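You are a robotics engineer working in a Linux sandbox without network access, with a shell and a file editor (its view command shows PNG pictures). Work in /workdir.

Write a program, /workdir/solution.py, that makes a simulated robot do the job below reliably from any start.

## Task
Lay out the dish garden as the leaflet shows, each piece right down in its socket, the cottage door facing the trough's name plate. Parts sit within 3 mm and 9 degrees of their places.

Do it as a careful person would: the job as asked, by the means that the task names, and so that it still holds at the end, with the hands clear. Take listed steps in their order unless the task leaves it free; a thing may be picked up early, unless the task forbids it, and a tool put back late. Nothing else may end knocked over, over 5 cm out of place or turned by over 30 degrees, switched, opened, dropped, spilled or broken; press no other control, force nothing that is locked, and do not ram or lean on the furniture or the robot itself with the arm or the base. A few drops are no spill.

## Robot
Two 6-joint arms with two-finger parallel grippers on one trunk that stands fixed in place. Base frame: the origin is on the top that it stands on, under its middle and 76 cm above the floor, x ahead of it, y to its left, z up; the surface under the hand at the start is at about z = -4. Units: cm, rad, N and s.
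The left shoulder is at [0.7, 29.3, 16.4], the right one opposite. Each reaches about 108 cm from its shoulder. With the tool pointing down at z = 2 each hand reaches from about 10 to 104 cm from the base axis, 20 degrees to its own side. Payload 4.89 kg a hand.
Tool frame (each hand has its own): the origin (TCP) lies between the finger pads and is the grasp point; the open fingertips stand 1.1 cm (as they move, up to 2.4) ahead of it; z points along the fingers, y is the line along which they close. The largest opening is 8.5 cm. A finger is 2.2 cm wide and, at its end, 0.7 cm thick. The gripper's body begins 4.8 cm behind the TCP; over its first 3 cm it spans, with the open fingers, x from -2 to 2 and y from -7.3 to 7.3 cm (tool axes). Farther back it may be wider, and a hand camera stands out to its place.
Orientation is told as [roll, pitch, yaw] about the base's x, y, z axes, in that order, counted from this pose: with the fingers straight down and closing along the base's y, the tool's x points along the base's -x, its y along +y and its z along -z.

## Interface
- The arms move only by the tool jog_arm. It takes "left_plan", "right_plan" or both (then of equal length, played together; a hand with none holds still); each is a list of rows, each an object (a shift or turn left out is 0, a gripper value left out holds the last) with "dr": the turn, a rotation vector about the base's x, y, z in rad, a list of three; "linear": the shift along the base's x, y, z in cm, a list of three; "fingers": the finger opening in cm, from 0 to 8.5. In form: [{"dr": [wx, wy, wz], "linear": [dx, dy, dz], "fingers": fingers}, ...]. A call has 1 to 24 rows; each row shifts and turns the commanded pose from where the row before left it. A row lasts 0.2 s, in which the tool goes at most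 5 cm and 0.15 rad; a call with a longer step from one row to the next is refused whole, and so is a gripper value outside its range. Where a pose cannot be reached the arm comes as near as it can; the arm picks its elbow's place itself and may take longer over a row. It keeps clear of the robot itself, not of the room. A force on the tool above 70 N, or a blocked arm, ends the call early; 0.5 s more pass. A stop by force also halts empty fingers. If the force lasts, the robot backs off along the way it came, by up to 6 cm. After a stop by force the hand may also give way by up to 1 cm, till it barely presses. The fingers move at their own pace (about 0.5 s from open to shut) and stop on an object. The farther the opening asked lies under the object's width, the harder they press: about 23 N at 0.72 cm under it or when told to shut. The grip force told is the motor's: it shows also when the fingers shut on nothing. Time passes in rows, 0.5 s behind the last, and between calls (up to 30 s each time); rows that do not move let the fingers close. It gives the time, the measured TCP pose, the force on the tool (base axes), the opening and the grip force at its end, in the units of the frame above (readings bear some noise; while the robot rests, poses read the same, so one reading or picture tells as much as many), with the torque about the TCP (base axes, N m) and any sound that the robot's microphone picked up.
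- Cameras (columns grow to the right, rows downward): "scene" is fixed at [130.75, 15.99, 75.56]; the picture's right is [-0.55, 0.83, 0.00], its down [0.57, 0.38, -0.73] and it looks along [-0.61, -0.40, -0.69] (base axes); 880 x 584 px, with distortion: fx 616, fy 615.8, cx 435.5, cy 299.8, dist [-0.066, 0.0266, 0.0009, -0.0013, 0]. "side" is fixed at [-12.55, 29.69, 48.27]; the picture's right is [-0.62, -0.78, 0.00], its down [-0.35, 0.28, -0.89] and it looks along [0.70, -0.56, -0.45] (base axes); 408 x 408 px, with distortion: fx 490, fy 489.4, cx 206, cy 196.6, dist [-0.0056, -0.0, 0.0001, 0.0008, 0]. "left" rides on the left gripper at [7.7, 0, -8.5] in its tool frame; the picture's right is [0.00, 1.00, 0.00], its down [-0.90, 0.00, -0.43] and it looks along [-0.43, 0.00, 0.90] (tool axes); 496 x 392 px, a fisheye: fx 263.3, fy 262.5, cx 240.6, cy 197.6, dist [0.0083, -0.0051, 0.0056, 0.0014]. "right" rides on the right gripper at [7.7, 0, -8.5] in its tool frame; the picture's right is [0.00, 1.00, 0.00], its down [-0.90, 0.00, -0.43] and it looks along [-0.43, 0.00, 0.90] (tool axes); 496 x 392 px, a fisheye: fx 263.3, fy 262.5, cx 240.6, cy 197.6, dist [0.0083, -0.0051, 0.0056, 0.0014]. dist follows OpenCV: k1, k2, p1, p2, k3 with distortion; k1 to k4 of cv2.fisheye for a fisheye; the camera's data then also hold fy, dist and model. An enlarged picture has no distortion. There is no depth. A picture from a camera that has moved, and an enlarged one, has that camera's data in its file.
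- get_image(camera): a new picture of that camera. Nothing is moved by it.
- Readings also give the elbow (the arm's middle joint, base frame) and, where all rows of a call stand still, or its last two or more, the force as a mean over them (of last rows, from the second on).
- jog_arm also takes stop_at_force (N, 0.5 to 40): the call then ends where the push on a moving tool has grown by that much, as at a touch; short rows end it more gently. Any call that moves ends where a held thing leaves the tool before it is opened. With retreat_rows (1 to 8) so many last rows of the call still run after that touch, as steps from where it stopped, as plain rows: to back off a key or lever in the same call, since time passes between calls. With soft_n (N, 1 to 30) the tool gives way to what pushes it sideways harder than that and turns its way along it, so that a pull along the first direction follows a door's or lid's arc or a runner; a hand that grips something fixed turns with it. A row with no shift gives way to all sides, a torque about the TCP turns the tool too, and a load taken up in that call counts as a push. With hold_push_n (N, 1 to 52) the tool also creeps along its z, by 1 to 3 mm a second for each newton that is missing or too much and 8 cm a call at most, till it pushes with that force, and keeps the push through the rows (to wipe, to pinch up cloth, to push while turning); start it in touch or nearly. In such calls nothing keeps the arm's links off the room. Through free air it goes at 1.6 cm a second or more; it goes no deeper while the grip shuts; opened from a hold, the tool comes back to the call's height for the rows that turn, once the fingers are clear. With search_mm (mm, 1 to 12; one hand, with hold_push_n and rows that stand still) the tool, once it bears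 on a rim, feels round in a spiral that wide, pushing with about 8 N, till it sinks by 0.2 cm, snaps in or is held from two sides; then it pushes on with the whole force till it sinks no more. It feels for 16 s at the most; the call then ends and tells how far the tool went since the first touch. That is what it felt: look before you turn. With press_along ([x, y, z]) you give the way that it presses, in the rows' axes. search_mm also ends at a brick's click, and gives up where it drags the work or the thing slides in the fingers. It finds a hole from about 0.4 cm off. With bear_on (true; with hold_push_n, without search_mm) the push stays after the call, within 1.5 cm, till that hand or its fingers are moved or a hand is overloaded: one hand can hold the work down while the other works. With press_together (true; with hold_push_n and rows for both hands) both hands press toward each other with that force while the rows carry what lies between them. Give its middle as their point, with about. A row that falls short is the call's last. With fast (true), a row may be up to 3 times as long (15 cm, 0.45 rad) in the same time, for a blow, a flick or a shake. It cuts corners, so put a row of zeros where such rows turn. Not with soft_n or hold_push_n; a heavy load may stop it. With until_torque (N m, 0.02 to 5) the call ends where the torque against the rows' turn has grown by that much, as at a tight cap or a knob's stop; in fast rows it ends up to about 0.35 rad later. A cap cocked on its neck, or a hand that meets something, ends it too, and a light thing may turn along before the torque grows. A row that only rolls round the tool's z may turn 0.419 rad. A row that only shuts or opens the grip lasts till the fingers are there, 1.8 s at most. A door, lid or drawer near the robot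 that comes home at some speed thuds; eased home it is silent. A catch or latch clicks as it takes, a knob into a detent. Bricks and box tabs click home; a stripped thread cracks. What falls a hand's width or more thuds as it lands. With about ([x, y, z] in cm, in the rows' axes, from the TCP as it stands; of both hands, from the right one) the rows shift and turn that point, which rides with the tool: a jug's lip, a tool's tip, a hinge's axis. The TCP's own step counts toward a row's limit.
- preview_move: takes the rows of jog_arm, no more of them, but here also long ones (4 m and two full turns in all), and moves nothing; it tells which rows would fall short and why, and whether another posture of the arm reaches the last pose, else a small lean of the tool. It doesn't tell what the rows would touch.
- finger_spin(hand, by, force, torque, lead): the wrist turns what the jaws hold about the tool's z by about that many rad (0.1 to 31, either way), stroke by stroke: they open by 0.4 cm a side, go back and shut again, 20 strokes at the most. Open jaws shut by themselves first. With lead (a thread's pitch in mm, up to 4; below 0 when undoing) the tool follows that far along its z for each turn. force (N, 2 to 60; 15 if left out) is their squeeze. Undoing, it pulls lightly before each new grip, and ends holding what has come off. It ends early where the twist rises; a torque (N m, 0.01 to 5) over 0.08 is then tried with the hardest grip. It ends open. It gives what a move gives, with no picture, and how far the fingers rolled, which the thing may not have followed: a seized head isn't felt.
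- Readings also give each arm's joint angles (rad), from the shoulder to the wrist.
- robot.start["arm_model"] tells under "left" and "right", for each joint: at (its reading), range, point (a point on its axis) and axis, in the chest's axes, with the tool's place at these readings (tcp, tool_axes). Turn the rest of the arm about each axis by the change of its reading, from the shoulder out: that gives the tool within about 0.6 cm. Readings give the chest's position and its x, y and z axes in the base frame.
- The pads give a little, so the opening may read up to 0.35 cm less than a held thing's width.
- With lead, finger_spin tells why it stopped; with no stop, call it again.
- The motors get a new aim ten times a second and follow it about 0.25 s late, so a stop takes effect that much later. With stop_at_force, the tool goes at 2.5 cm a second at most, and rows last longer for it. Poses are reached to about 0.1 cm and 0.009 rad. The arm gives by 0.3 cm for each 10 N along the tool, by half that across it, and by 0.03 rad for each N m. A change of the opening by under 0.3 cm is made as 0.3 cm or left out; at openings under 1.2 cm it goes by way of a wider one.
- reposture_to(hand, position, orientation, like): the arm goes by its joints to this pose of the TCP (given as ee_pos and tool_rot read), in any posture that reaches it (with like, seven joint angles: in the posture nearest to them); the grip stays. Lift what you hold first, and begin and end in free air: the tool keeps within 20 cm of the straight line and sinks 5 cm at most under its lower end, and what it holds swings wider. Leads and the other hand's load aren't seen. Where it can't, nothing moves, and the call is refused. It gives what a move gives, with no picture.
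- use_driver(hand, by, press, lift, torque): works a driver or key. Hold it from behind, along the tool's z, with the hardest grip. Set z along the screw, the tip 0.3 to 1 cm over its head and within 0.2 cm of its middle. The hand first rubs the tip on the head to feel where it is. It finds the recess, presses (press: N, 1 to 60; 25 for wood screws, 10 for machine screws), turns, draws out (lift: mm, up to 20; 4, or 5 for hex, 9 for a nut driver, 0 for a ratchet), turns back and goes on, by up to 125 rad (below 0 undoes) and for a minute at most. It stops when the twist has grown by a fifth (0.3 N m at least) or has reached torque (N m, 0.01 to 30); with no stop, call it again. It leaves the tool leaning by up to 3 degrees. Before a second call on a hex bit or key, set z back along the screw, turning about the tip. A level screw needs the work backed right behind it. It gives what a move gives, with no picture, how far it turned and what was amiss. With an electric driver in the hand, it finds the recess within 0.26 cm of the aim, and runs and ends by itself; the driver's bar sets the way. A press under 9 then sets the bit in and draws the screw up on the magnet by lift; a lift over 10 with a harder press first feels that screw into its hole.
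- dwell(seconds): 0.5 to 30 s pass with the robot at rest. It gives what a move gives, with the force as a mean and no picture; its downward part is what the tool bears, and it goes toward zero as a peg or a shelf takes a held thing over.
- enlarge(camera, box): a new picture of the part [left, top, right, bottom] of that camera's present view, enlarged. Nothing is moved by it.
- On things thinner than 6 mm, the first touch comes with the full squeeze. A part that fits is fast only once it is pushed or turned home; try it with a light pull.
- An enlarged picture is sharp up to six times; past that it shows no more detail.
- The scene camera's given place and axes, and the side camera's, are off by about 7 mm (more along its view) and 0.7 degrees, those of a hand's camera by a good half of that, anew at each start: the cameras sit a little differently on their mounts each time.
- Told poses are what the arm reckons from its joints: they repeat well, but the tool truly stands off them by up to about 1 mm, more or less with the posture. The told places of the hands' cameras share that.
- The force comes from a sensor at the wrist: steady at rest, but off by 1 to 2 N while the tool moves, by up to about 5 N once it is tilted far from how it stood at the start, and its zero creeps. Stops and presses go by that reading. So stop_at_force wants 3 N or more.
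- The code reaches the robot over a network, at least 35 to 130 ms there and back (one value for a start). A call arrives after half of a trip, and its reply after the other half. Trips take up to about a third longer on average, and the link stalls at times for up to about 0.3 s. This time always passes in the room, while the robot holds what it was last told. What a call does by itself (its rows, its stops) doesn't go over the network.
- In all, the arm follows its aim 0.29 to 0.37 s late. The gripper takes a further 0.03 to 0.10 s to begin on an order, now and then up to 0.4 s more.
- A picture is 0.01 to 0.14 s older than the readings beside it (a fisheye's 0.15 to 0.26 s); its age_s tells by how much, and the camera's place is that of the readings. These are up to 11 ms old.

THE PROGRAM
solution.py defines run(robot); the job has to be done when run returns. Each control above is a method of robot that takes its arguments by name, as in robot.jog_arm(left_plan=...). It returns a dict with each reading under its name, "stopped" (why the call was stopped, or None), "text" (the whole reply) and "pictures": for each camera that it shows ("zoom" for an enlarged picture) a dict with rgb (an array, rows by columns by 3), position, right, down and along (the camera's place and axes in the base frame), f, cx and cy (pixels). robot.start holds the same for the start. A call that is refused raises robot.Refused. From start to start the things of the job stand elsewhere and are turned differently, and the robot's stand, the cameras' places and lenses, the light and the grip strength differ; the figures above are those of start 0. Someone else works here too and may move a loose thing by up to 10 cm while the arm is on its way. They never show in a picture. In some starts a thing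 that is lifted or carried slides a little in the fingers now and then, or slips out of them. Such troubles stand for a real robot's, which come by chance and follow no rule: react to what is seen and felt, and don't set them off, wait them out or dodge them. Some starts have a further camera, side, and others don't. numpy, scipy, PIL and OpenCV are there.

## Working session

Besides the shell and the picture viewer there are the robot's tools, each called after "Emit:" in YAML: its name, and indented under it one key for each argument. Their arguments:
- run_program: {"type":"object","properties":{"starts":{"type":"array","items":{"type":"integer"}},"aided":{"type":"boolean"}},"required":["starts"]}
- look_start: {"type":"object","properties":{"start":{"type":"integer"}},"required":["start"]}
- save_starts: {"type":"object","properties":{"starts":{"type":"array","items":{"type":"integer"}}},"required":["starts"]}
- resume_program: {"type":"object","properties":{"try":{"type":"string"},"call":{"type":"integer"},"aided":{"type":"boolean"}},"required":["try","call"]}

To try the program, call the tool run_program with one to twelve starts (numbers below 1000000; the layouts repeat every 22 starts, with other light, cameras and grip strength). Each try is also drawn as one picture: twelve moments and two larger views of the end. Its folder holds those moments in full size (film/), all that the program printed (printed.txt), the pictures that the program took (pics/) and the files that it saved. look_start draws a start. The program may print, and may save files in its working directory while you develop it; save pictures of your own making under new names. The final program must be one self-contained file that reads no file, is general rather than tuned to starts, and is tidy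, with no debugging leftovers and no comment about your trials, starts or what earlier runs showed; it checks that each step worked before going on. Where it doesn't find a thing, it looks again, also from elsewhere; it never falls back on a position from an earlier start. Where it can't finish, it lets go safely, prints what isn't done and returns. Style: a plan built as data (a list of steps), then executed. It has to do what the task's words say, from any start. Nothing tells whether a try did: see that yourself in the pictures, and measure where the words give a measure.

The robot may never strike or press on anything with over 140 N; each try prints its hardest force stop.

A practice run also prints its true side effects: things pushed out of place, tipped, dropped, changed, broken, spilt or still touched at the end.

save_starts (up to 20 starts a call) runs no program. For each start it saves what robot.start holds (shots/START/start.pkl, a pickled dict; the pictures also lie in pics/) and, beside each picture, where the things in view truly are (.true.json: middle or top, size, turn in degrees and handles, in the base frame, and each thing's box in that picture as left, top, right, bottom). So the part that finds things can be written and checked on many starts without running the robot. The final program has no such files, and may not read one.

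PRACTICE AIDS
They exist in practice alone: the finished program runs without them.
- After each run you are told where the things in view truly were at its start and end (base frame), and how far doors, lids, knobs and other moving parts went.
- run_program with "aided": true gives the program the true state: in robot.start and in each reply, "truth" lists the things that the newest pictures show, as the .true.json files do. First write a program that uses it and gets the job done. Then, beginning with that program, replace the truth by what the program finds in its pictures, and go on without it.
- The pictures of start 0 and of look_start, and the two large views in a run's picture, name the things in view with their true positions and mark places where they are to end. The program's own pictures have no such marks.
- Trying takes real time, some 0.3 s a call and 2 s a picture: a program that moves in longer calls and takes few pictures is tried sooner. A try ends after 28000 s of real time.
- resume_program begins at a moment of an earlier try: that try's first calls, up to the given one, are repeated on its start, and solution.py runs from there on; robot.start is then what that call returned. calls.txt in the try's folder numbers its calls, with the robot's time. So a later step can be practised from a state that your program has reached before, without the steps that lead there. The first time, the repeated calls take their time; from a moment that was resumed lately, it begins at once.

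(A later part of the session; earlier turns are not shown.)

```bash
cd /workdir; cat src/a_geometry.py src/b_arm.py src/c_space.py
```

```text
"""Lays out the dish garden as its leaflet shows, with two arms and their cameras.

Lengths are in cm and angles in rad. A pose is a 4 x 4 matrix in the base frame.
"""
from collections import namedtuple
from dataclasses import dataclass, field

import cv2
import numpy as np
from scipy.optimize import least_squares
from scipy.spatial import ConvexHull
from scipy.spatial.transform import Rotation

cv2.setNumThreads(1)

# ---------------------------------------------------------------- poses and solids

X, Y, Z = np.eye(3)
DEG = np.pi / 180


def unit(v):
    v = np.asarray(v, float)
    return v / np.maximum(np.linalg.norm(v, axis=-1, keepdims=True), 1e-12)


def spin(vector):
    """Rotation matrices of rotation vectors."""
    return Rotation.from_rotvec(vector).as_matrix()


def turn_of(matrix):
    """Rotation vectors of rotation matrices."""
    return Rotation.from_matrix(matrix).as_rotvec()


def angle_between(a, b):
    return np.arccos(np.clip(np.sum(unit(a) * unit(b), axis=-1), -1, 1))


def swing(a, b):
    """The shortest rotation that takes direction a to direction b."""
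    axis = np.cross(a, b)
    if np.linalg.norm(axis) < 1e-9:
        axis = np.cross(a, X if abs(a[0]) < 0.9 else Y)
    return spin(unit(axis) * angle_between(a, b))


def pose(at=(0, 0, 0), rotation=np.eye(3)):
    at, rotation = np.asarray(at, float), np.asarray(rotation, float)
    out = np.zeros(np.broadcast_shapes(at.shape[:-1], rotation.shape[:-2]) + (4, 4))
    out[..., :3, :3], out[..., :3, 3], out[..., 3, 3] = rotation, at, 1
    return out


def inv(frame):
    back = np.swapaxes(frame[..., :3, :3], -1, -2)
    return pose(-(back @ frame[..., :3, 3:])[..., 0], back)


def carry(frame, points):
    """Points of a frame (or of a stack of frames) in the frame's parent."""
    points = np.asarray(points, float)
    if points.ndim == 1:
        return frame[..., :3, :3] @ points + frame[..., :3, 3]
    return points @ np.swapaxes(frame[..., :3, :3], -1, -2) + frame[..., None, :3, 3]


def shifted(frame, by):
    out = frame.copy()
    out[..., :3, 3] += by
    return out


def nudged(frame, twist):
    """The frame shifted by twist[:3] and turned about its origin by twist[3:], in parent axes."""
    return pose(frame[:3, 3] + twist[:3], spin(twist[3:]) @ frame[:3, :3])


def between(a, b, shares):
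    """Poses on the straight way from a to b."""
    shares = np.asarray(shares, float)[:, None]
    turn = turn_of(b[:3, :3] @ a[:3, :3].T)
    return pose(a[:3, 3] + shares * (b[:3, 3] - a[:3, 3]), spin(shares * turn) @ a[:3, :3])


def apart(a, b):
    """Distance and angle between two poses."""
    return np.linalg.norm(a[:3, 3] - b[:3, 3]), np.linalg.norm(turn_of(a[:3, :3] @ b[:3, :3].T))


Solid = namedtuple("Solid", "frame half rounding")


def block(xs, ys, zs, frame=np.eye(4)):
    low, high = np.array([xs, ys, zs], float).T
    return Solid(frame @ pose((low + high) / 2), (high - low) / 2, 0.0)


def drum(radius, zs, at=(0, 0)):
    middle = pose([*at, (zs[0] + zs[1]) / 2])
    return Solid(middle, np.array([radius, radius, (zs[1] - zs[0]) / 2]), radius)


def placed(solids, frame):
    return [solid._replace(frame=frame @ solid.frame) for solid in solids]


def distance_to(solids, points, within=6.0):
    """Signed distance from each point to the nearest solid, capped at `within`."""
    flat = points.reshape(-1, 3).astype(np.float32)
    best = np.full(len(flat), within, np.float32)
    for frame, half, rounding in solids:
        extent = np.abs(frame[:3, :3]) @ half + within
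        near = np.flatnonzero(np.abs(flat[:, 2] - frame[2, 3]) < extent[2])
        for axis in (1, 0):
            near = near[np.abs(flat[near, axis] - frame[axis, 3]) < extent[axis]]
        if len(near):
            x, y, z = (np.abs((flat[near] - frame[:3, 3]) @ frame[:3, :3]) - half).T
            side = corner_distance(x + rounding, y + rounding) - rounding
            best[near] = np.minimum(best[near], corner_distance(side, z))
    return best.reshape(points.shape[:-1])


def corner_distance(a, b):
    return np.hypot(np.maximum(a, 0), np.maximum(b, 0)) + np.minimum(np.maximum(a, b), 0)
# ---------------------------------------------------------------- the arms and hands

SIDES = ("right", "left")
MIRROR = {"right": np.eye(4), "left": np.diag([1.0, -1, 1, 1])}
TOOL_DOWN = np.diag([-1.0, 1, -1])
SHOULDER = np.array([6.0, -42.0, 16.41])
UPPER_ARM, FOREARM, WRIST_OFFSET, WRIST_LINK, HAND_LENGTH = 42.5, 39.2, 13.4, 10.0, 24.2
JOINT_LOW = np.array([-1.2, -1.0, 0.10, -1.05, 0.40, -3.02])
JOINT_HIGH = np.array([1.7, 1.80, 2.768, 4.60, 2.74, 3.02])
JOINT_WEIGHT = np.array([70.0, 70, 45, 25, 25, 9])
CAMERA_IN_TOOL = pose([7.686, 0, -8.472], spin(-0.4449 * Y) @ spin(np.pi / 2 * Z))
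WIDEST = 8.5


def link_frames(q):
    """Frames of turret, upper arm, forearm, wrist and tool of the right arm at joints q (n x 6)."""
    pan, lift, elbow, pitch, lean, roll = np.atleast_2d(q).T[..., None]
    turret = pose(SHOULDER, spin(pan * Z))
    upper = turret @ pose(rotation=spin(lift * Y))
    fore = upper @ pose([0, 0, UPPER_ARM], spin(elbow * Y))
    wrist = fore @ pose([0, WRIST_OFFSET, FOREARM], spin(-pitch * Y))
    flange = wrist @ pose([WRIST_LINK, 0, 0], spin((np.pi / 2 - lean) * X) @ spin(-roll * Z))
    return turret, upper, fore, wrist, flange @ pose([0, 0, -HAND_LENGTH], TOOL_DOWN)


def tool_at(side, q):
    return MIRROR[side] @ link_frames(q)[-1] @ MIRROR[side]


def joints_for(side, tools):
    """Joints that put the tool at these poses with the elbow up, and which poses are in reach."""
    tools = MIRROR[side] @ np.reshape(tools, (-1, 4, 4)) @ MIRROR[side]
    axes = tools[:, :3, :3] @ TOOL_DOWN
    x, y, z = (tools[:, :3, 3] + HAND_LENGTH * axes[:, :, 2] - SHOULDER).T
    out = np.sqrt(np.maximum(x * x + y * y - WRIST_OFFSET ** 2, 0))
    pan = np.arctan2(y, x) - np.arctan2(WRIST_OFFSET, out)
    axes = spin(-pan[:, None] * Z) @ axes
    lean = np.arccos(np.clip(-axes[:, 1, 2], -1, 1))
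    slope = np.arctan2(axes[:, 0, 2], axes[:, 2, 2])
    roll = -np.arctan2(axes[:, 1, 0], axes[:, 1, 1])
    r, z = out - WRIST_LINK * np.cos(slope), z + WRIST_LINK * np.sin(slope)
    bend = (r * r + z * z - UPPER_ARM ** 2 - FOREARM ** 2) / (2 * UPPER_ARM * FOREARM)
    elbow = np.arccos(np.clip(bend, -1, 1))
    lift = np.arctan2(r, z) - np.arctan2(FOREARM * np.sin(elbow), UPPER_ARM + FOREARM * np.cos(elbow))
    q = np.stack([pan, lift, elbow, lift + elbow - slope, lean, roll], axis=1)
    return q, (out > 8) & np.all((q > JOINT_LOW) & (q < JOINT_HIGH), axis=1)


def chain(a, b, count):
    """Balls (x, y, z, radius) in a row."""
    return np.linspace(a, b, count)


LINK_BALLS = (
    chain([0, 0, -10, 7], [0, 0, 1.5, 6.5], 3),
    np.vstack([chain([0, 8, 0, 6.2], [0, 16, 0, 6.2], 3), chain([0, 13.8, 7, 5.8], [0, 13.8, 36, 5.6], 7),
               chain([0, 8, 42.5, 6.2], [0, 16, 42.5, 6.2], 3)]),
    np.vstack([chain([0, 0.7, 0, 5.9], [0, 0.7, 9, 5.7], 4), chain([0, 0.7, 13, 5.3], [0, 0.7, 35, 4.4], 7),
               chain([0, -1.8, 39.2, 4.3], [0, 6, 39.2, 4.3], 3)]),
    np.vstack([chain([-2.8, 0, 0, 4.4], [6, 0, 0, 4.2], 4), [[0, -4, 0, 4.2]]]),
    chain([0, 0, -26.2, 4.4], [0, 0, -12.5, 4.1], 6),
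)
BODY_BALLS = np.vstack([
    chain([0, -2.1, -7.4, 2.3], [0, 2.1, -7.4, 2.3], 3), [[0, 0, -6.3, 2.1]],
    [[x, y, -10.6, 1.5] for x, y in 2.5 * np.c_[np.cos(np.arange(8) * np.pi / 4), np.sin(np.arange(8) * np.pi / 4)]],
    [[-4.8, y, z, 1.35] for y in (-0.95, 0.95) for z in (-9.1, -11.3)],
    [[x, y, z, 1.0] for y in (-0.75, 0.75) for x, z in ((8.3, -8.9), (9.3, -10.3), (7.1, -9.5), (7.8, -11.1))],
    [[5.3, 0, -11.6, 1.2]],
])


def fingertip(opening):
    """How far the fingertips stand ahead of the TCP."""
    return np.sqrt(5.75 ** 2 - (opening / 2 - 0.57) ** 2) - 3.3


def finger_balls(opening):
    """Both fingers as balls: small ones along the edges of the pads, larger ones for the linkage."""
    face, tip = opening / 2, fingertip(opening)
    edge = [(x, tip - 0.1) for x in (-1.0, -0.5, 0, 0.5, 1.0)]
    edge += [(x, tip - back) for x in (-1.0, 1.0) for back in (0.7, 1.4, 2.2, 3.0, 3.7)]
    balls = [[x, face + y, z, 0.1] for x, z in edge for y in (0.1, 0.6)]
    balls += [[x, face + 1.0, tip - back, 0.4] for x in (-0.4, 0.4) for back in (1.0, 1.8, 2.6, 3.4)]
    for x in (-0.85, 0.85):
        balls += chain([x, face + 0.75, tip - 4.5, 0.75], [1.4 * x, 1.4, -7.6, 0.8], 4).tolist()
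        balls += chain([x, face + 2.55, tip - 5.1, 0.8], [x, 6.0, -6.9 - 0.2 * opening, 0.85], 4).tolist()
    balls = np.array(balls)
    return np.vstack([balls, balls * [1, -1, 1, 1]])


def hand_balls(opening):
    return np.vstack([finger_balls(opening), BODY_BALLS])


def coarse_hand_balls(opening):
    """A few balls that enclose the hand, for travel."""
    face, tip = opening / 2, fingertip(opening)
    finger = np.array([[0, face + 0.6, tip - 0.9, 1.5], [0, face + 0.6, tip - 2.8, 1.5],
                       [0, face + 1.7, tip - 4.9, 2.1], [0, 5.0, -7.3, 2.7]])
    body = [[0, 0, -7.8, 3.6], [-4.5, 0, -10.2, 3.0], [8.1, 0, -9.9, 2.4]]
    return np.vstack([finger, finger * [1, -1, 1, 1], body])


def arm_balls(side, q, extra=np.zeros((0, 4))):
    """Centres (n x balls x 3) and radii of an arm, followed by further balls that ride on the tool."""
    frames = link_frames(q)
    parts = [carry(MIRROR[side] @ frame, balls[:, :3]) for frame, balls in zip(frames, LINK_BALLS)]
    parts.append(carry(MIRROR[side] @ frames[-1] @ MIRROR[side], extra[:, :3]))
    return np.concatenate(parts, axis=1), np.concatenate([balls[:, 3] for balls in LINK_BALLS + (extra,)])


LINK_START = np.cumsum([0] + [len(balls) for balls in LINK_BALLS])
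MAST = [block((-2, 2), (-2, 2), (0, 120)), block((-5, 6), (-5, 5), (0, 13))]


def ball_gaps(centres, radii, others, other_radii):
    """Smallest gap between two sets of balls, for each of n postures."""
    square = (np.sum(centres ** 2, -1)[..., None] + np.sum(others ** 2, -1)[..., None, :]
              - 2 * centres @ np.swapaxes(others, -1, -2))
    return (np.sqrt(np.maximum(square, 0)) - radii[:, None] - other_radii).min(axis=(-1, -2))
# ---------------------------------------------------------------- the room and ways through it

# The furniture is given in the trough's frame: its origin lies under the trough's middle at
# z = 0, and its y points to the name plate.
TABLE_Z, BOARD_Z, MOSS_Z = -4.0, -2.8, 0.2
TABLE_X, TABLE_Y = (-58.0, 32.5), (-37.4, 43.0)
BOARD_X, BOARD_Y = (-53.0, 26.8), (-15.9, 16.3)
FURNITURE = {
    "wall": block((-230, 170), (-70, -37.4), (-80, 200)),
    "low shelf": block((-49.0, 42), (-70, -15.7), (55.3, 150)),
    "high shelf": block((-230, -48.4), (-70, -15.9), (66.8, 150)),
    "bracket": block((-1.3, 1.3), (-4, 19.3), (0, 12), pose([-84.7, -35.1, 51.8], spin(0.641 * X))),
    "bracket strap": block((-86, -83.4), (-70, -17.7), (64.5, 70)),
    "robot's table": block((-140, -60.3), (-35, 120), (-80, 0)),
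    "counter": block((34, 100), (-40, 30), (-80, 12)),
    "counter top": block((32, 100), (-40, 30), (5, 16)),
    "leaflet": block((-33, 10), (0, 30.5), (-8, 0), pose([0, -16.0, -4], spin(2.085 * X)) @ pose([0, 0, 8])),
    "leaflet stand": block((-33, 10), (-37, -24), (-4, 9)),
}
CLUTTER = block(TABLE_X, TABLE_Y, (-80, 3.2))
# The right elbow passes under the wall bracket only folded and swung toward the wall.
ELBOW_GATE = np.array([
    [-0.25, -0.60, 2.70, 2.75, 1.2, 0], [-0.52, -0.40, 2.76, 3.30, 1.0, 0], [-0.63, -0.29, 2.76, 3.75, 1.0, 0],
    [-0.65, -0.20, 2.76, 3.85, 1.0, 0], [-0.56, -0.11, 2.76, 3.85, 1.0, 0], [-0.30, 0.00, 2.70, 3.70, 1.0, 0],
    [0.15, 0.08, 2.35, 2.75, 1.3, 0],
])
LINK_MARGIN, HAND_MARGIN, ARM_MARGIN = 0.7, 0.8, 3.0


class Space:
    """Knows what stands where, and finds joint paths that keep clear of it."""

    def __init__(self, trough):
        self.trough = trough
        self.postures = {}
        self.riding = {side: coarse_hand_balls(WIDEST) for side in SIDES}
        self.tall = []
        self.random = np.random.default_rng(0)

    def furniture(self):
        return placed(FURNITURE.values(), self.trough) + MAST

    def link_room(self, side, q, other=True):
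        """Room to spare, beyond the margins, between an arm and the furniture, itself and the other arm."""
        centres, radii = arm_balls(side, q, BODY_BALLS[:4])
        return self._room(side, centres, radii, other, placed([block(TABLE_X, TABLE_Y, (-80, 0))], self.trough))

    def travel_room(self, side, q, other=True):
        """The same with the hand and its load, which have to stay above all that is on the table."""
        centres, radii = arm_balls(side, q, self.riding[side])
        return self._room(side, centres, radii, other, placed([CLUTTER], self.trough) + self.tall)

    def _room(self, side, centres, radii, other, solids):
        first, hand = LINK_START[1], LINK_START[4]
        gaps = distance_to(self.furniture() + solids, centres[:, first:], 10.0) - radii[first:]
        room = np.minimum(gaps[:, :hand - first].min(1) - LINK_MARGIN, gaps[:, hand - first:].min(1) - HAND_MARGIN)
        own = LINK_START[2] + 9
        room = np.minimum(room, ball_gaps(centres[:, hand + 2:], radii[hand + 2:], centres[:, :own], radii[:own]) - 1.5)
        if other:
            mate = mate_of(side)
            others, other_radii = arm_balls(mate, self.postures[mate], self.riding[mate])
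            room = np.minimum(room, ball_gaps(centres, radii, others, other_radii) - ARM_MARGIN)
        return room

    def is_open(self, side, a, b, allowance=()):
        """Whether the straight joint move from a to b is clear.

        `allowance` lists (posture, lack) pairs: postures that are short of room already, from which
        the arm may move off as long as that gets no worse.
        """
        q = np.linspace(a, b, 2 + int(joint_distance(a, b) / 1.5))
        for part in (q[::5], q):
            room = self.travel_room(side, part)
            need = np.zeros(len(part))
            for posture, lack in allowance:
                need = np.minimum(need, lack - 0.1 + 0.04 * joint_distance(part, posture))
            if np.any(room < need) or np.any(wrist_reach(part) < 7):
                return False
        return True

    def route(self, side, goal, effort=400):
        """Joint postures from the present one to the goal, joined by clear straight moves, or None."""
        start = self.postures[side]
        allowance = [(q, self.travel_room(side, q)[0]) for q in (start, goal)]
        allowance = [(q, lack) for q, lack in allowance if lack < 0]

        def is_open(a, b):
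            return self.is_open(side, a, b, allowance)

        if is_open(start, goal):
            return [start, goal]
        path = self._swing_out(start, goal, is_open) or self._search(start, goal, is_open, effort)
        return path and self._shorten(path, is_open)

    @staticmethod
    def _swing_out(start, goal, is_open):
        """Paths of the usual shapes: raise the hand, swing the turret out, then stretch or fold."""
        for rise in (0.0, 0.12):
            lifted = [q + rise * np.array([0, -0.3, -1, -1.3, 0, 0]) for q in (start, goal)]
            for pan in (start[0], goal[0], 0.55, 0.75, 0.95):
                swung = [np.r_[pan, q[1:]] for q in lifted]
                path = [start, lifted[0], *swung, lifted[1], goal]
                if all(in_limits(q) for q in path[1:-1]) and all(is_open(a, b) for a, b in zip(path, path[1:])):
                    return path
        return None

    def _search(self, start, goal, is_open, effort):
        """Grows a tree of clear moves from each end until the two meet."""
        trees = [[start], [goal]], [[-1], [-1]]
        for attempt in range(effort):
            mine = attempt % 2
            aim = start + (goal - start) * self.random.uniform() + self.random.normal(size=6) * [.4, .25, .35, .5, .3, .3]
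            aim = np.clip(aim, JOINT_LOW, JOINT_HIGH)
            for which in (mine, 1 - mine):
                nodes, parents = trees[0][which], trees[1][which]
                nearest = int(np.argmin(joint_distance(np.array(nodes), aim)))
                span = max(joint_distance(nodes[nearest], aim), 1e-6)
                reach = [share for share in (1.0, 12 / span, 4 / span) if share <= 1]
                tip = next((q for q in (nodes[nearest] + share * (aim - nodes[nearest]) for share in reach)
                            if is_open(nodes[nearest], q)), None)
                if tip is None:
                    break
                nodes.append(tip)
                parents.append(nearest)
                if which != mine and np.allclose(tip, aim):
                    halves = [self._branch(trees[0][k], trees[1][k]) for k in (0, 1)]
                    return halves[0][::-1] + halves[1][1:]
                aim = tip
        return None

    @staticmethod
    def _branch(nodes, parents):
        branch, index = [], len(nodes) - 1
        while index >= 0:
            branch.append(nodes[index])
            index = parents[index]
        return branch

    @staticmethod
    def _shorten(path, is_open):
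        short, index = [path[0]], 0
        while index < len(path) - 1:
            index = next(k for k in range(len(path) - 1, index, -1) if k == index + 1 or is_open(path[index], path[k]))
            short.append(path[index])
        return short


def mate_of(side):
    return SIDES[1 - SIDES.index(side)]


def joint_distance(a, b):
    """Roughly how far the arm's parts travel between two postures."""
    return np.linalg.norm((a - b) * JOINT_WEIGHT, axis=-1)


def in_limits(q):
    return bool(np.all((q > JOINT_LOW) & (q < JOINT_HIGH)))


def wrist_reach(q):
    """How far the wrist stands out from the turret; near zero the turret's angle is undefined."""
    lift, bend = q[..., 1], q[..., 1] + q[..., 2]
    return UPPER_ARM * np.sin(lift) + FOREARM * np.sin(bend) + WRIST_LINK * np.cos(bend - q[..., 3])


def tool_attitudes(yaws, tilts, headings):
    """Tool axes for every yaw, with the fingers leaning by every tilt toward every heading."""
    leans = [np.zeros(3)] + [tilt * np.array([np.sin(h), -np.cos(h), 0]) for tilt in tilts for h in headings]
    return (spin(leans)[:, None] @ spin(np.outer(yaws, Z))[None] @ TOOL_DOWN).reshape(-1, 3, 3)


VIEW_ATTITUDES = tool_attitudes(np.arange(-165, 180, 30) * DEG, np.array([20, 40, 55]) * DEG, np.arange(0, 360, 45) * DEG)
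VIEW_RAYS = unit([[np.tan(side), -np.tan(up), 1] for side in (-0.35, 0, 0.35) for up in (0.12, 0.42)])


def viewing_postures(space, side, target, direction, distance):
    """Clear postures in which the hand camera sees the target from about that direction, best first."""
    rays = carry(pose(rotation=CAMERA_IN_TOOL[:3, :3]), VIEW_RAYS)
    target_in_tool = CAMERA_IN_TOOL[:3, 3] + distance * rays
    axes = np.repeat(VIEW_ATTITUDES, len(rays), axis=0)
    offsets = np.tile(target_in_tool, (len(VIEW_ATTITUDES), 1))
    tools = pose(target - (axes @ offsets[..., None])[..., 0], axes)
    q, reachable = joints_for(side, tools)
    eyes = carry(tools, CAMERA_IN_TOOL[:3, 3])
    miss = angle_between(eyes - target, direction)
    cost = miss + joint_distance(q, space.postures[side]) / 250
    order = np.flatnonzero(reachable & (miss < 0.6))
    order = order[np.argsort(cost[order])]
    for first in range(0, len(order), 40):
        batch = order[first:first + 40]
        for index in batch[space.travel_room(side, q[batch]) > 0.4]:
            sight = np.linspace(eyes[index], target, 16)[:-2]
            if distance_to(space.furniture(), sight).min() > 1.0:
                yield q[index]
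```

```bash
cd /workdir; cat src/d_shapes.py src/e_sight.py src/f_kit.py
```

```text
# ---------------------------------------------------------------- shapes

Part = namedtuple("Part", "paint corners")


def lathe(paint, profile, at=(0, 0), sides=24):
    """A convex part turned about an upright axis; the profile lists (radius, z)."""
    angles = np.arange(sides) * 2 * np.pi / sides
    return Part(paint, np.array([[at[0] + r * np.cos(a), at[1] + r * np.sin(a), z] for r, z in profile for a in angles]))


def stack(paint, profile, at=(0, 0)):
    """A convex part through level rectangles; the profile lists (half length, half width, z)."""
    return Part(paint, np.array([[at[0] + i * x, at[1] + j * y, z] for x, y, z in profile for i in (-1, 1) for j in (-1, 1)]))


def cuboid(paint, xs, ys, zs):
    return Part(paint, np.array([[x, y, z] for x in xs for y in ys for z in zs], float))


def arch(paint, half_span, ys, zs, rise, segments=6):
    """A bowed beam along x, as a row of convex parts; zs are its bottom and top at the ends."""
    xs = np.linspace(-half_span, half_span, segments + 1)
    return [Part(paint, np.array([[x, y, z + rise * (1 - (x / half_span) ** 2)] for x in ends for y in ys for z in zs]))
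            for ends in zip(xs, xs[1:])]


class Shape:
    """A rigid thing made of painted convex parts."""

    def __init__(self, parts):
        self.parts = parts
        self.corners = np.vstack([part.corners for part in parts])
        planes, ends, faces, first = [], [], [], 0
        for part in parts:
            hull = ConvexHull(part.corners)
            planes.append(hull.equations[np.unique(hull.equations.round(4) + 0.0, axis=0, return_index=True)[1]])
            face, corner = np.nonzero(hull.neighbors > np.arange(len(hull.neighbors))[:, None])
            pair = np.stack([hull.equations[face], hull.equations[hull.neighbors[face, corner]]], axis=1)
            bent = np.sum(pair[:, 0, :3] * pair[:, 1, :3], axis=1) < 0.9999
            ends.append(first + hull.simplices[face[:, None], (corner[:, None] + [1, 2]) % 3][bent])
            faces.append(pair[bent])
            first += len(part.corners)
        self.planes = np.vstack(planes).astype(np.float32)
        self.bounds = np.cumsum([0] + [len(group) for group in planes])
        self.ends, self.faces = np.vstack(ends), np.vstack(faces)
        self.sharp = np.sum(self.faces[:, 0, :3] * self.faces[:, 1, :3], axis=1) < np.cos(0.45)
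        self.paints = np.array([PAINT_NAMES.index(part.paint) for part in parts])
        self.middle = (self.corners.min(0) + self.corners.max(0)) / 2
        self.radius = np.linalg.norm(self.corners - self.middle, axis=1).max()

    def cast(self, origin, rays, swell=0.0):
        """How far each ray goes till it meets the shape, and the part that it meets (-1 for none)."""
        slope = self.planes[:, :3] @ rays.T.astype(np.float32)
        slope[slope == 0] = 1e-9
        reach = (swell - self.planes[:, 3] - self.planes[:, :3] @ origin).astype(np.float32)[:, None] / slope
        enters, leaves = np.where(slope < 0, reach, 0), np.where(slope > 0, reach, np.inf)
        spans = list(zip(self.bounds, self.bounds[1:]))
        enter = np.array([enters[a:b].max(0) for a, b in spans])
        enter[enter >= np.array([leaves[a:b].min(0) for a, b in spans])] = np.inf
        depth = enter.min(0)
        return depth, np.where(np.isfinite(depth), enter.argmin(0), -1)

    def normals(self, points, parts):
        """Outward normals at points on the surface of these parts."""
        heights = points @ self.planes[:, :3].T + self.planes[:, 3]
        index = np.arange(len(self.planes))
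        own = (index >= self.bounds[parts, None]) & (index < self.bounds[parts + 1, None])
        return self.planes[np.where(own, heights, -np.inf).argmax(1), :3]

    def distance(self, points):
        """About the signed distance of points from the shape; never more than the true one."""
        heights = self.planes[:, :3] @ points.reshape(-1, 3).T.astype(np.float32) + self.planes[:, 3:]
        nearest = np.min([heights[a:b].max(0) for a, b in zip(self.bounds, self.bounds[1:])], axis=0)
        return nearest.reshape(points.shape[:-1])

    def outline(self, eye, spacing):
        """Spots on the creases and contours that face the eye, as (edges, shares along them)."""
        facing = self.faces[..., :3] @ eye + self.faces[..., 3] > 0
        edges = np.flatnonzero(np.where(self.sharp, facing.any(1), facing[:, 0] != facing[:, 1]))
        lengths = np.linalg.norm(np.diff(self.corners[self.ends[edges]], axis=1)[:, 0], axis=1)
        total = np.cumsum(lengths)
        along = np.arange(spacing / 2, total[-1], spacing)
        which = np.searchsorted(total, along)
        return edges[which], 1 - (total[which] - along) / lengths[which]

    def spots(self, edges, shares):
        """The points of such spots, and the directions of their edges."""
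        a, b = self.corners[self.ends[edges, 0]], self.corners[self.ends[edges, 1]]
        return a + shares[:, None] * (b - a), unit(b - a)
# ---------------------------------------------------------------- pictures and fitting shapes to them

SHADE_FLOOR = 4.0


def colours_of(rgb):
    """Log brightness, and how much more red and more blue there is than green."""
    red, green, blue = np.moveaxis(np.log(rgb + SHADE_FLOOR), -1, 0)
    return np.stack([(red + green + blue) / 3, red - green, blue - green], axis=-1)


@dataclass
class View:
    """An undistorted picture, with the place of its camera and the things that may hide others in it."""
    camera: str
    rgb: np.ndarray
    told: np.ndarray
    focal: float
    centre: np.ndarray
    mount: np.ndarray = field(default_factory=lambda: np.eye(4))
    slack: float = 0.08
    blockers: list = field(default_factory=list)

    @classmethod
    def of(cls, camera, picture):
        axes = Rotation.from_matrix(np.column_stack([picture[key] for key in ("right", "down", "along")]))
        return cls(camera, np.ascontiguousarray(picture["rgb"]), pose(picture["position"], axes.as_matrix()),
                   float(picture["f"]), np.array([picture["cx"], picture["cy"]], float) - 0.5)

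    @property
    def eye(self):
        return self.told @ self.mount

    def project(self, points):
        """Pixels and depths of points."""
        local = carry(inv(self.eye), points)
        depth = np.maximum(local[..., 2], 1e-3)
        return local[..., :2] / depth[..., None] * self.focal + self.centre, depth

    def rays(self, pixels):
        flat = (np.asarray(pixels, float) - self.centre) / self.focal
        return unit(np.concatenate([flat, np.ones(flat.shape[:-1] + (1,))], axis=-1)) @ self.eye[:3, :3].T

    def holds(self, pixels, border=2):
        return np.all((pixels > border) & (pixels < np.array(self.rgb.shape[1::-1]) - 1 - border), axis=-1)

    def sample(self, pixels):
        pixels = pixels.astype(np.float32)
        return cv2.remap(self.rgb, pixels[..., 0], pixels[..., 1], cv2.INTER_LINEAR,
                         borderMode=cv2.BORDER_REPLICATE).astype(np.float32)

    def hidden(self, points):
        """Which points lie behind a blocker."""
        eye = self.eye[:3, 3]
        rays, ranges = unit(points - eye), np.linalg.norm(points - eye, axis=1)
        hidden = np.zeros(len(points), bool)
        for shape, frame in self.blockers:
            middle = carry(frame, shape.middle) - eye
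            near = np.flatnonzero(np.linalg.norm(np.cross(rays, middle), axis=1) < shape.radius + 0.3)
            if len(near):
                depth, _ = shape.cast(carry(inv(frame), eye), rays[near] @ frame[:3, :3], swell=0.08)
                hidden[near] |= depth < ranges[near] - 0.15
        return hidden


Edges = namedtuple("Edges", "edges shares points pixels normals paints scale")
Match = namedtuple("Match", "points found normals weights")


def visible_edges(shape, frame, view, spacing):
    """Spots where the view should show an edge of the shape, with the paints on both sides (-1: none)."""
    eye = carry(inv(frame), view.eye[:3, 3])
    edges, shares = shape.outline(eye, spacing)
    points, tangents = shape.spots(edges, shares)
    ranges, rays = np.linalg.norm(points - eye, axis=1), unit(points - eye)
    across = np.cross(rays, tangents)
    pixels, depths = view.project(carry(frame, points))
    keep = view.holds(pixels) & (np.linalg.norm(across, axis=1) > 0.25) & ~view.hidden(carry(frame, points))
    keep[keep] = shape.cast(eye, rays[keep], swell=-0.02)[0] > ranges[keep] - 0.05
    edges, shares, points, across, pixels, depths = (a[keep] for a in (edges, shares, points, across, pixels, depths))
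    sides = []
    for sign in (-1, 1):
        rays = unit(points + sign * 0.04 * unit(across) - eye)
        reach, parts = shape.cast(eye, rays)
        reach = np.minimum(reach, 1e3)
        sides.append((np.where(parts < 0, -1, shape.paints[parts]), reach, shape.normals(eye + reach[:, None] * rays, parts)))
    (paint_a, reach_a, normal_a), (paint_b, reach_b, normal_b) = sides
    real = (paint_a != paint_b) | (paint_a >= 0) & ((np.abs(reach_a - reach_b) > 0.5) | (np.sum(normal_a * normal_b, 1) < 0.85))
    tangents = view.project(carry(frame, points + 0.01 * shape.spots(edges, shares)[1]))[0] - pixels
    normals = unit(tangents[:, ::-1] * [1, -1])
    normals *= np.sign(np.sum(normals * (view.project(carry(frame, points + 0.01 * across))[0] - pixels), axis=1))[:, None]
    found = Edges(edges, shares, points, pixels, normals, np.column_stack([paint_a, paint_b]), view.focal / depths)
    return Edges(*(values[real] for values in found))


def match_edges(view, edges, reach):
    """Looks across each expected edge, up to `reach` cm each way, for a step between the right paints."""
    count, side = 12, 2
    if not len(edges.points):
        return Match(edges.points, edges.pixels, edges.normals, np.zeros(0))
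    step = np.maximum(reach * edges.scale / count, 0.7)
    offsets = np.arange(-count - side, count + side + 1) * step[:, None]
    lines = edges.pixels[:, None] + offsets[..., None] * edges.normals[:, None]
    along = (np.maximum(0.035 * edges.scale, 1.0)[:, None] * edges.normals[:, ::-1] * [1, -1])[:, None]
    rgb = sum(view.sample(lines + k * along) for k in (-1, 0, 1)) / 3
    ahead, behind = rgb[:, side + 1:1 - side], rgb[:, side - 1:-1 - side]
    change = 2 * (ahead - behind) / (ahead + behind + 4 * SHADE_FLOOR)
    light = change.mean(-1, keepdims=True)
    strength = np.sqrt(light[..., 0] ** 2 + 3 * np.sum((change - light) ** 2, -1))
    score = strength / (strength + 0.25) * fitting_paints(view, edges.paints, rgb[:, :-2 * side], rgb[:, 2 * side:])
    score *= np.exp(-0.5 * (offsets[:, side:-side] / (0.8 * reach * edges.scale[:, None] + 1)) ** 2)
    peak = (strength[:, 1:-1] >= strength[:, :-2]) & (strength[:, 1:-1] >= strength[:, 2:])
    best = 1 + np.argmax(score[:, 1:-1] * peak, axis=1)
    rows = np.arange(len(best))
    low, top, high = (strength[rows, best + k] for k in (-1, 0, 1))
    offset = (best - count + np.clip((high - low) / (2 * (2 * top - low - high) + 1e-6), -0.5, 0.5)) * step
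    weights = np.clip(score[rows, best] * peak[rows, best - 1] / 0.3, 0, 1) * (top > 0.04)
    return Match(edges.points, edges.pixels + offset[:, None] * edges.normals, edges.normals, weights)


def misses(view, frame, match, points=None):
    """How far, in cm across the line of sight, each spot lies from the edge matched to it."""
    pixels, depths = view.project(carry(frame, match.points if points is None else points))
    return np.sum((pixels - match.found) * match.normals, axis=1) * depths / view.focal
# ---------------------------------------------------------------- the kit

def peg(paint, radius, length, chamfer, at=(0, 0)):
    return lathe(paint, [(radius - chamfer, 0), (radius, 1.6 * chamfer), (radius, length)], at, 16)


def plug_parts(paint):
    return [lathe("soil", [(0.96, 0), (1.2, 0.5)]), lathe(paint, [(1.2, 0.5), (1.2, 2.86)]),
            lathe("soil", [(0.9, 2.76), (0.9, 2.865)], sides=16)]


def toadstool_parts(paint):
    return [peg("white", 0.35, 1.15, 0.1), lathe("white", [(0.55, 1.15), (0.45, 2.6)], sides=16),
            lathe(paint, [(1.15, 2.6), (1.25, 3.1), (1.15, 3.5), (0.88, 3.87), (0.45, 4.12), (0.1, 4.19)])]


PARTS = {
    "echeveria": plug_parts("teal"),
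    "nerve plant": plug_parts("pink"),
    "fern": plug_parts("lime"),
    "cottage": [
        stack("stone", [(2.05, 1.55, 0), (2.3, 1.8, 0.3), (2.3, 1.8, 1.05)]),
        stack("plaster", [(2.3, 1.8, 1.05), (2.3, 1.8, 4.2)]), stack("recess", [(1.46, 0.96, 4.1), (1.46, 0.96, 4.205)]),
        cuboid("blue", (0.5, 1.6), (1.7, 1.82), (1.07, 3.23)), cuboid("amber", (-1.72, -0.31), (1.7, 1.82), (2.0, 3.23))],
    "cottage roof": [
        stack("brick", [(1.25, 0.75, 0), (1.4, 0.9, 0.2), (1.4, 0.9, 0.7)]),
        stack("brick", [(2.7, 2.2, 0.7), (2.7, 2.2, 1.5), (2.7, 0, 3.3)]),
        stack("flue", [(0.55, 0.55, 2.75), (0.55, 0.55, 2.856), (0.55, 0, 3.306)], (-1.2, 0))],
    "chimney": [
        stack("stone", [(0.38, 0.38, 0), (0.5, 0.5, 0.2), (0.5, 0.5, 2.0)]), stack("stone", [(0.7, 0.7, 2.0), (0.7, 0.7, 3.4)]),
        lathe("clay", [(0.4, 3.4), (0.4, 3.5)], sides=12)],
    "beehive": [
        peg("soil", 0.5, 1.17, 0.15), lathe("straw", [(1.3, 1.17), (1.25, 1.96), (1.09, 2.76), (0.81, 3.46), (0.37, 4.1)])],
    "bridge": [
        peg("soil", 0.3, 1.7, 0.09, (-2.4, 0)), peg("soil", 0.3, 1.7, 0.09, (2.4, 0)),
        *arch("deck", 3.1, (-0.97, 0.97), (1.4, 1.9), 0.8),
        *arch("rail", 3.1, (0.97, 1.21), (1.4, 3.0), 0.8), *arch("rail", 3.1, (-1.21, -0.97), (1.4, 3.0), 0.8)],
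    "well": [
        stack("stone", [(1.1, 1.1, 0), (1.3, 1.3, 0.25), (1.3, 1.3, 0.9)]), lathe("stone", [(1.29, 0.9), (1.29, 2.4)]),
        lathe("water", [(0.9, 2.3), (0.9, 2.405)], sides=16),
        *[stack("timber", [(0.19, 0.19, 2.4), (0.19, 0.19, 4.0)], (x, 0)) for x in (-1.03, 1.03)],
        stack("timber", [(1.5, 1.3, 4.0), (1.5, 1.3, 4.1), (1.5, 0, 5.3)])],
    "yellow toadstool": toadstool_parts("yellow"),
    "red toadstool": toadstool_parts("red"),
    "fence": [
        *[lathe("white", [(0.3, 0), (0.3, 4.0)], (x, 0), 16) for x in (-2, 2)],
        *[stack("white", [(0.25, 0.22, 1.52), (0.25, 0.22, 3.74)], (x, 0)) for x in (-1.2, -0.4, 0.4, 1.2)],
        *[stack("white", [(2, 0.12, z - 0.17), (2, 0.12, z + 0.17)]) for z in (2.0, 3.1)]],
    "lantern post": [
        peg("stone", 0.5, 1.2, 0.16), lathe("stone", [(1.2, 1.2), (1.2, 1.73), (0.6, 2.12)]),
        lathe("stone", [(0.6, 2.12), (0.6, 3.6)], sides=16), lathe("stone", [(0.35, 3.6), (0.35, 4.1), (0.24, 4.3)], sides=16)],
    "firebox": [
        lathe("stone", [(1.15, 0), (1.15, 1.8)]), lathe("panes", [(1.16, 0.46), (1.16, 1.4)]),
        lathe("stone", [(0.35, 1.8), (0.35, 2.2), (0.24, 2.4)], sides=16), lathe("bore", [(0.43, -0.005), (0.43, 0.1)], sides=16)],
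    "lantern roof": [
        lathe("slate", [(1.7, 0), (1.7, 0.8), (0.48, 1.62)]), lathe("slate", [(0.48, 1.62), (0.3, 2.2)], sides=16)],
}
```

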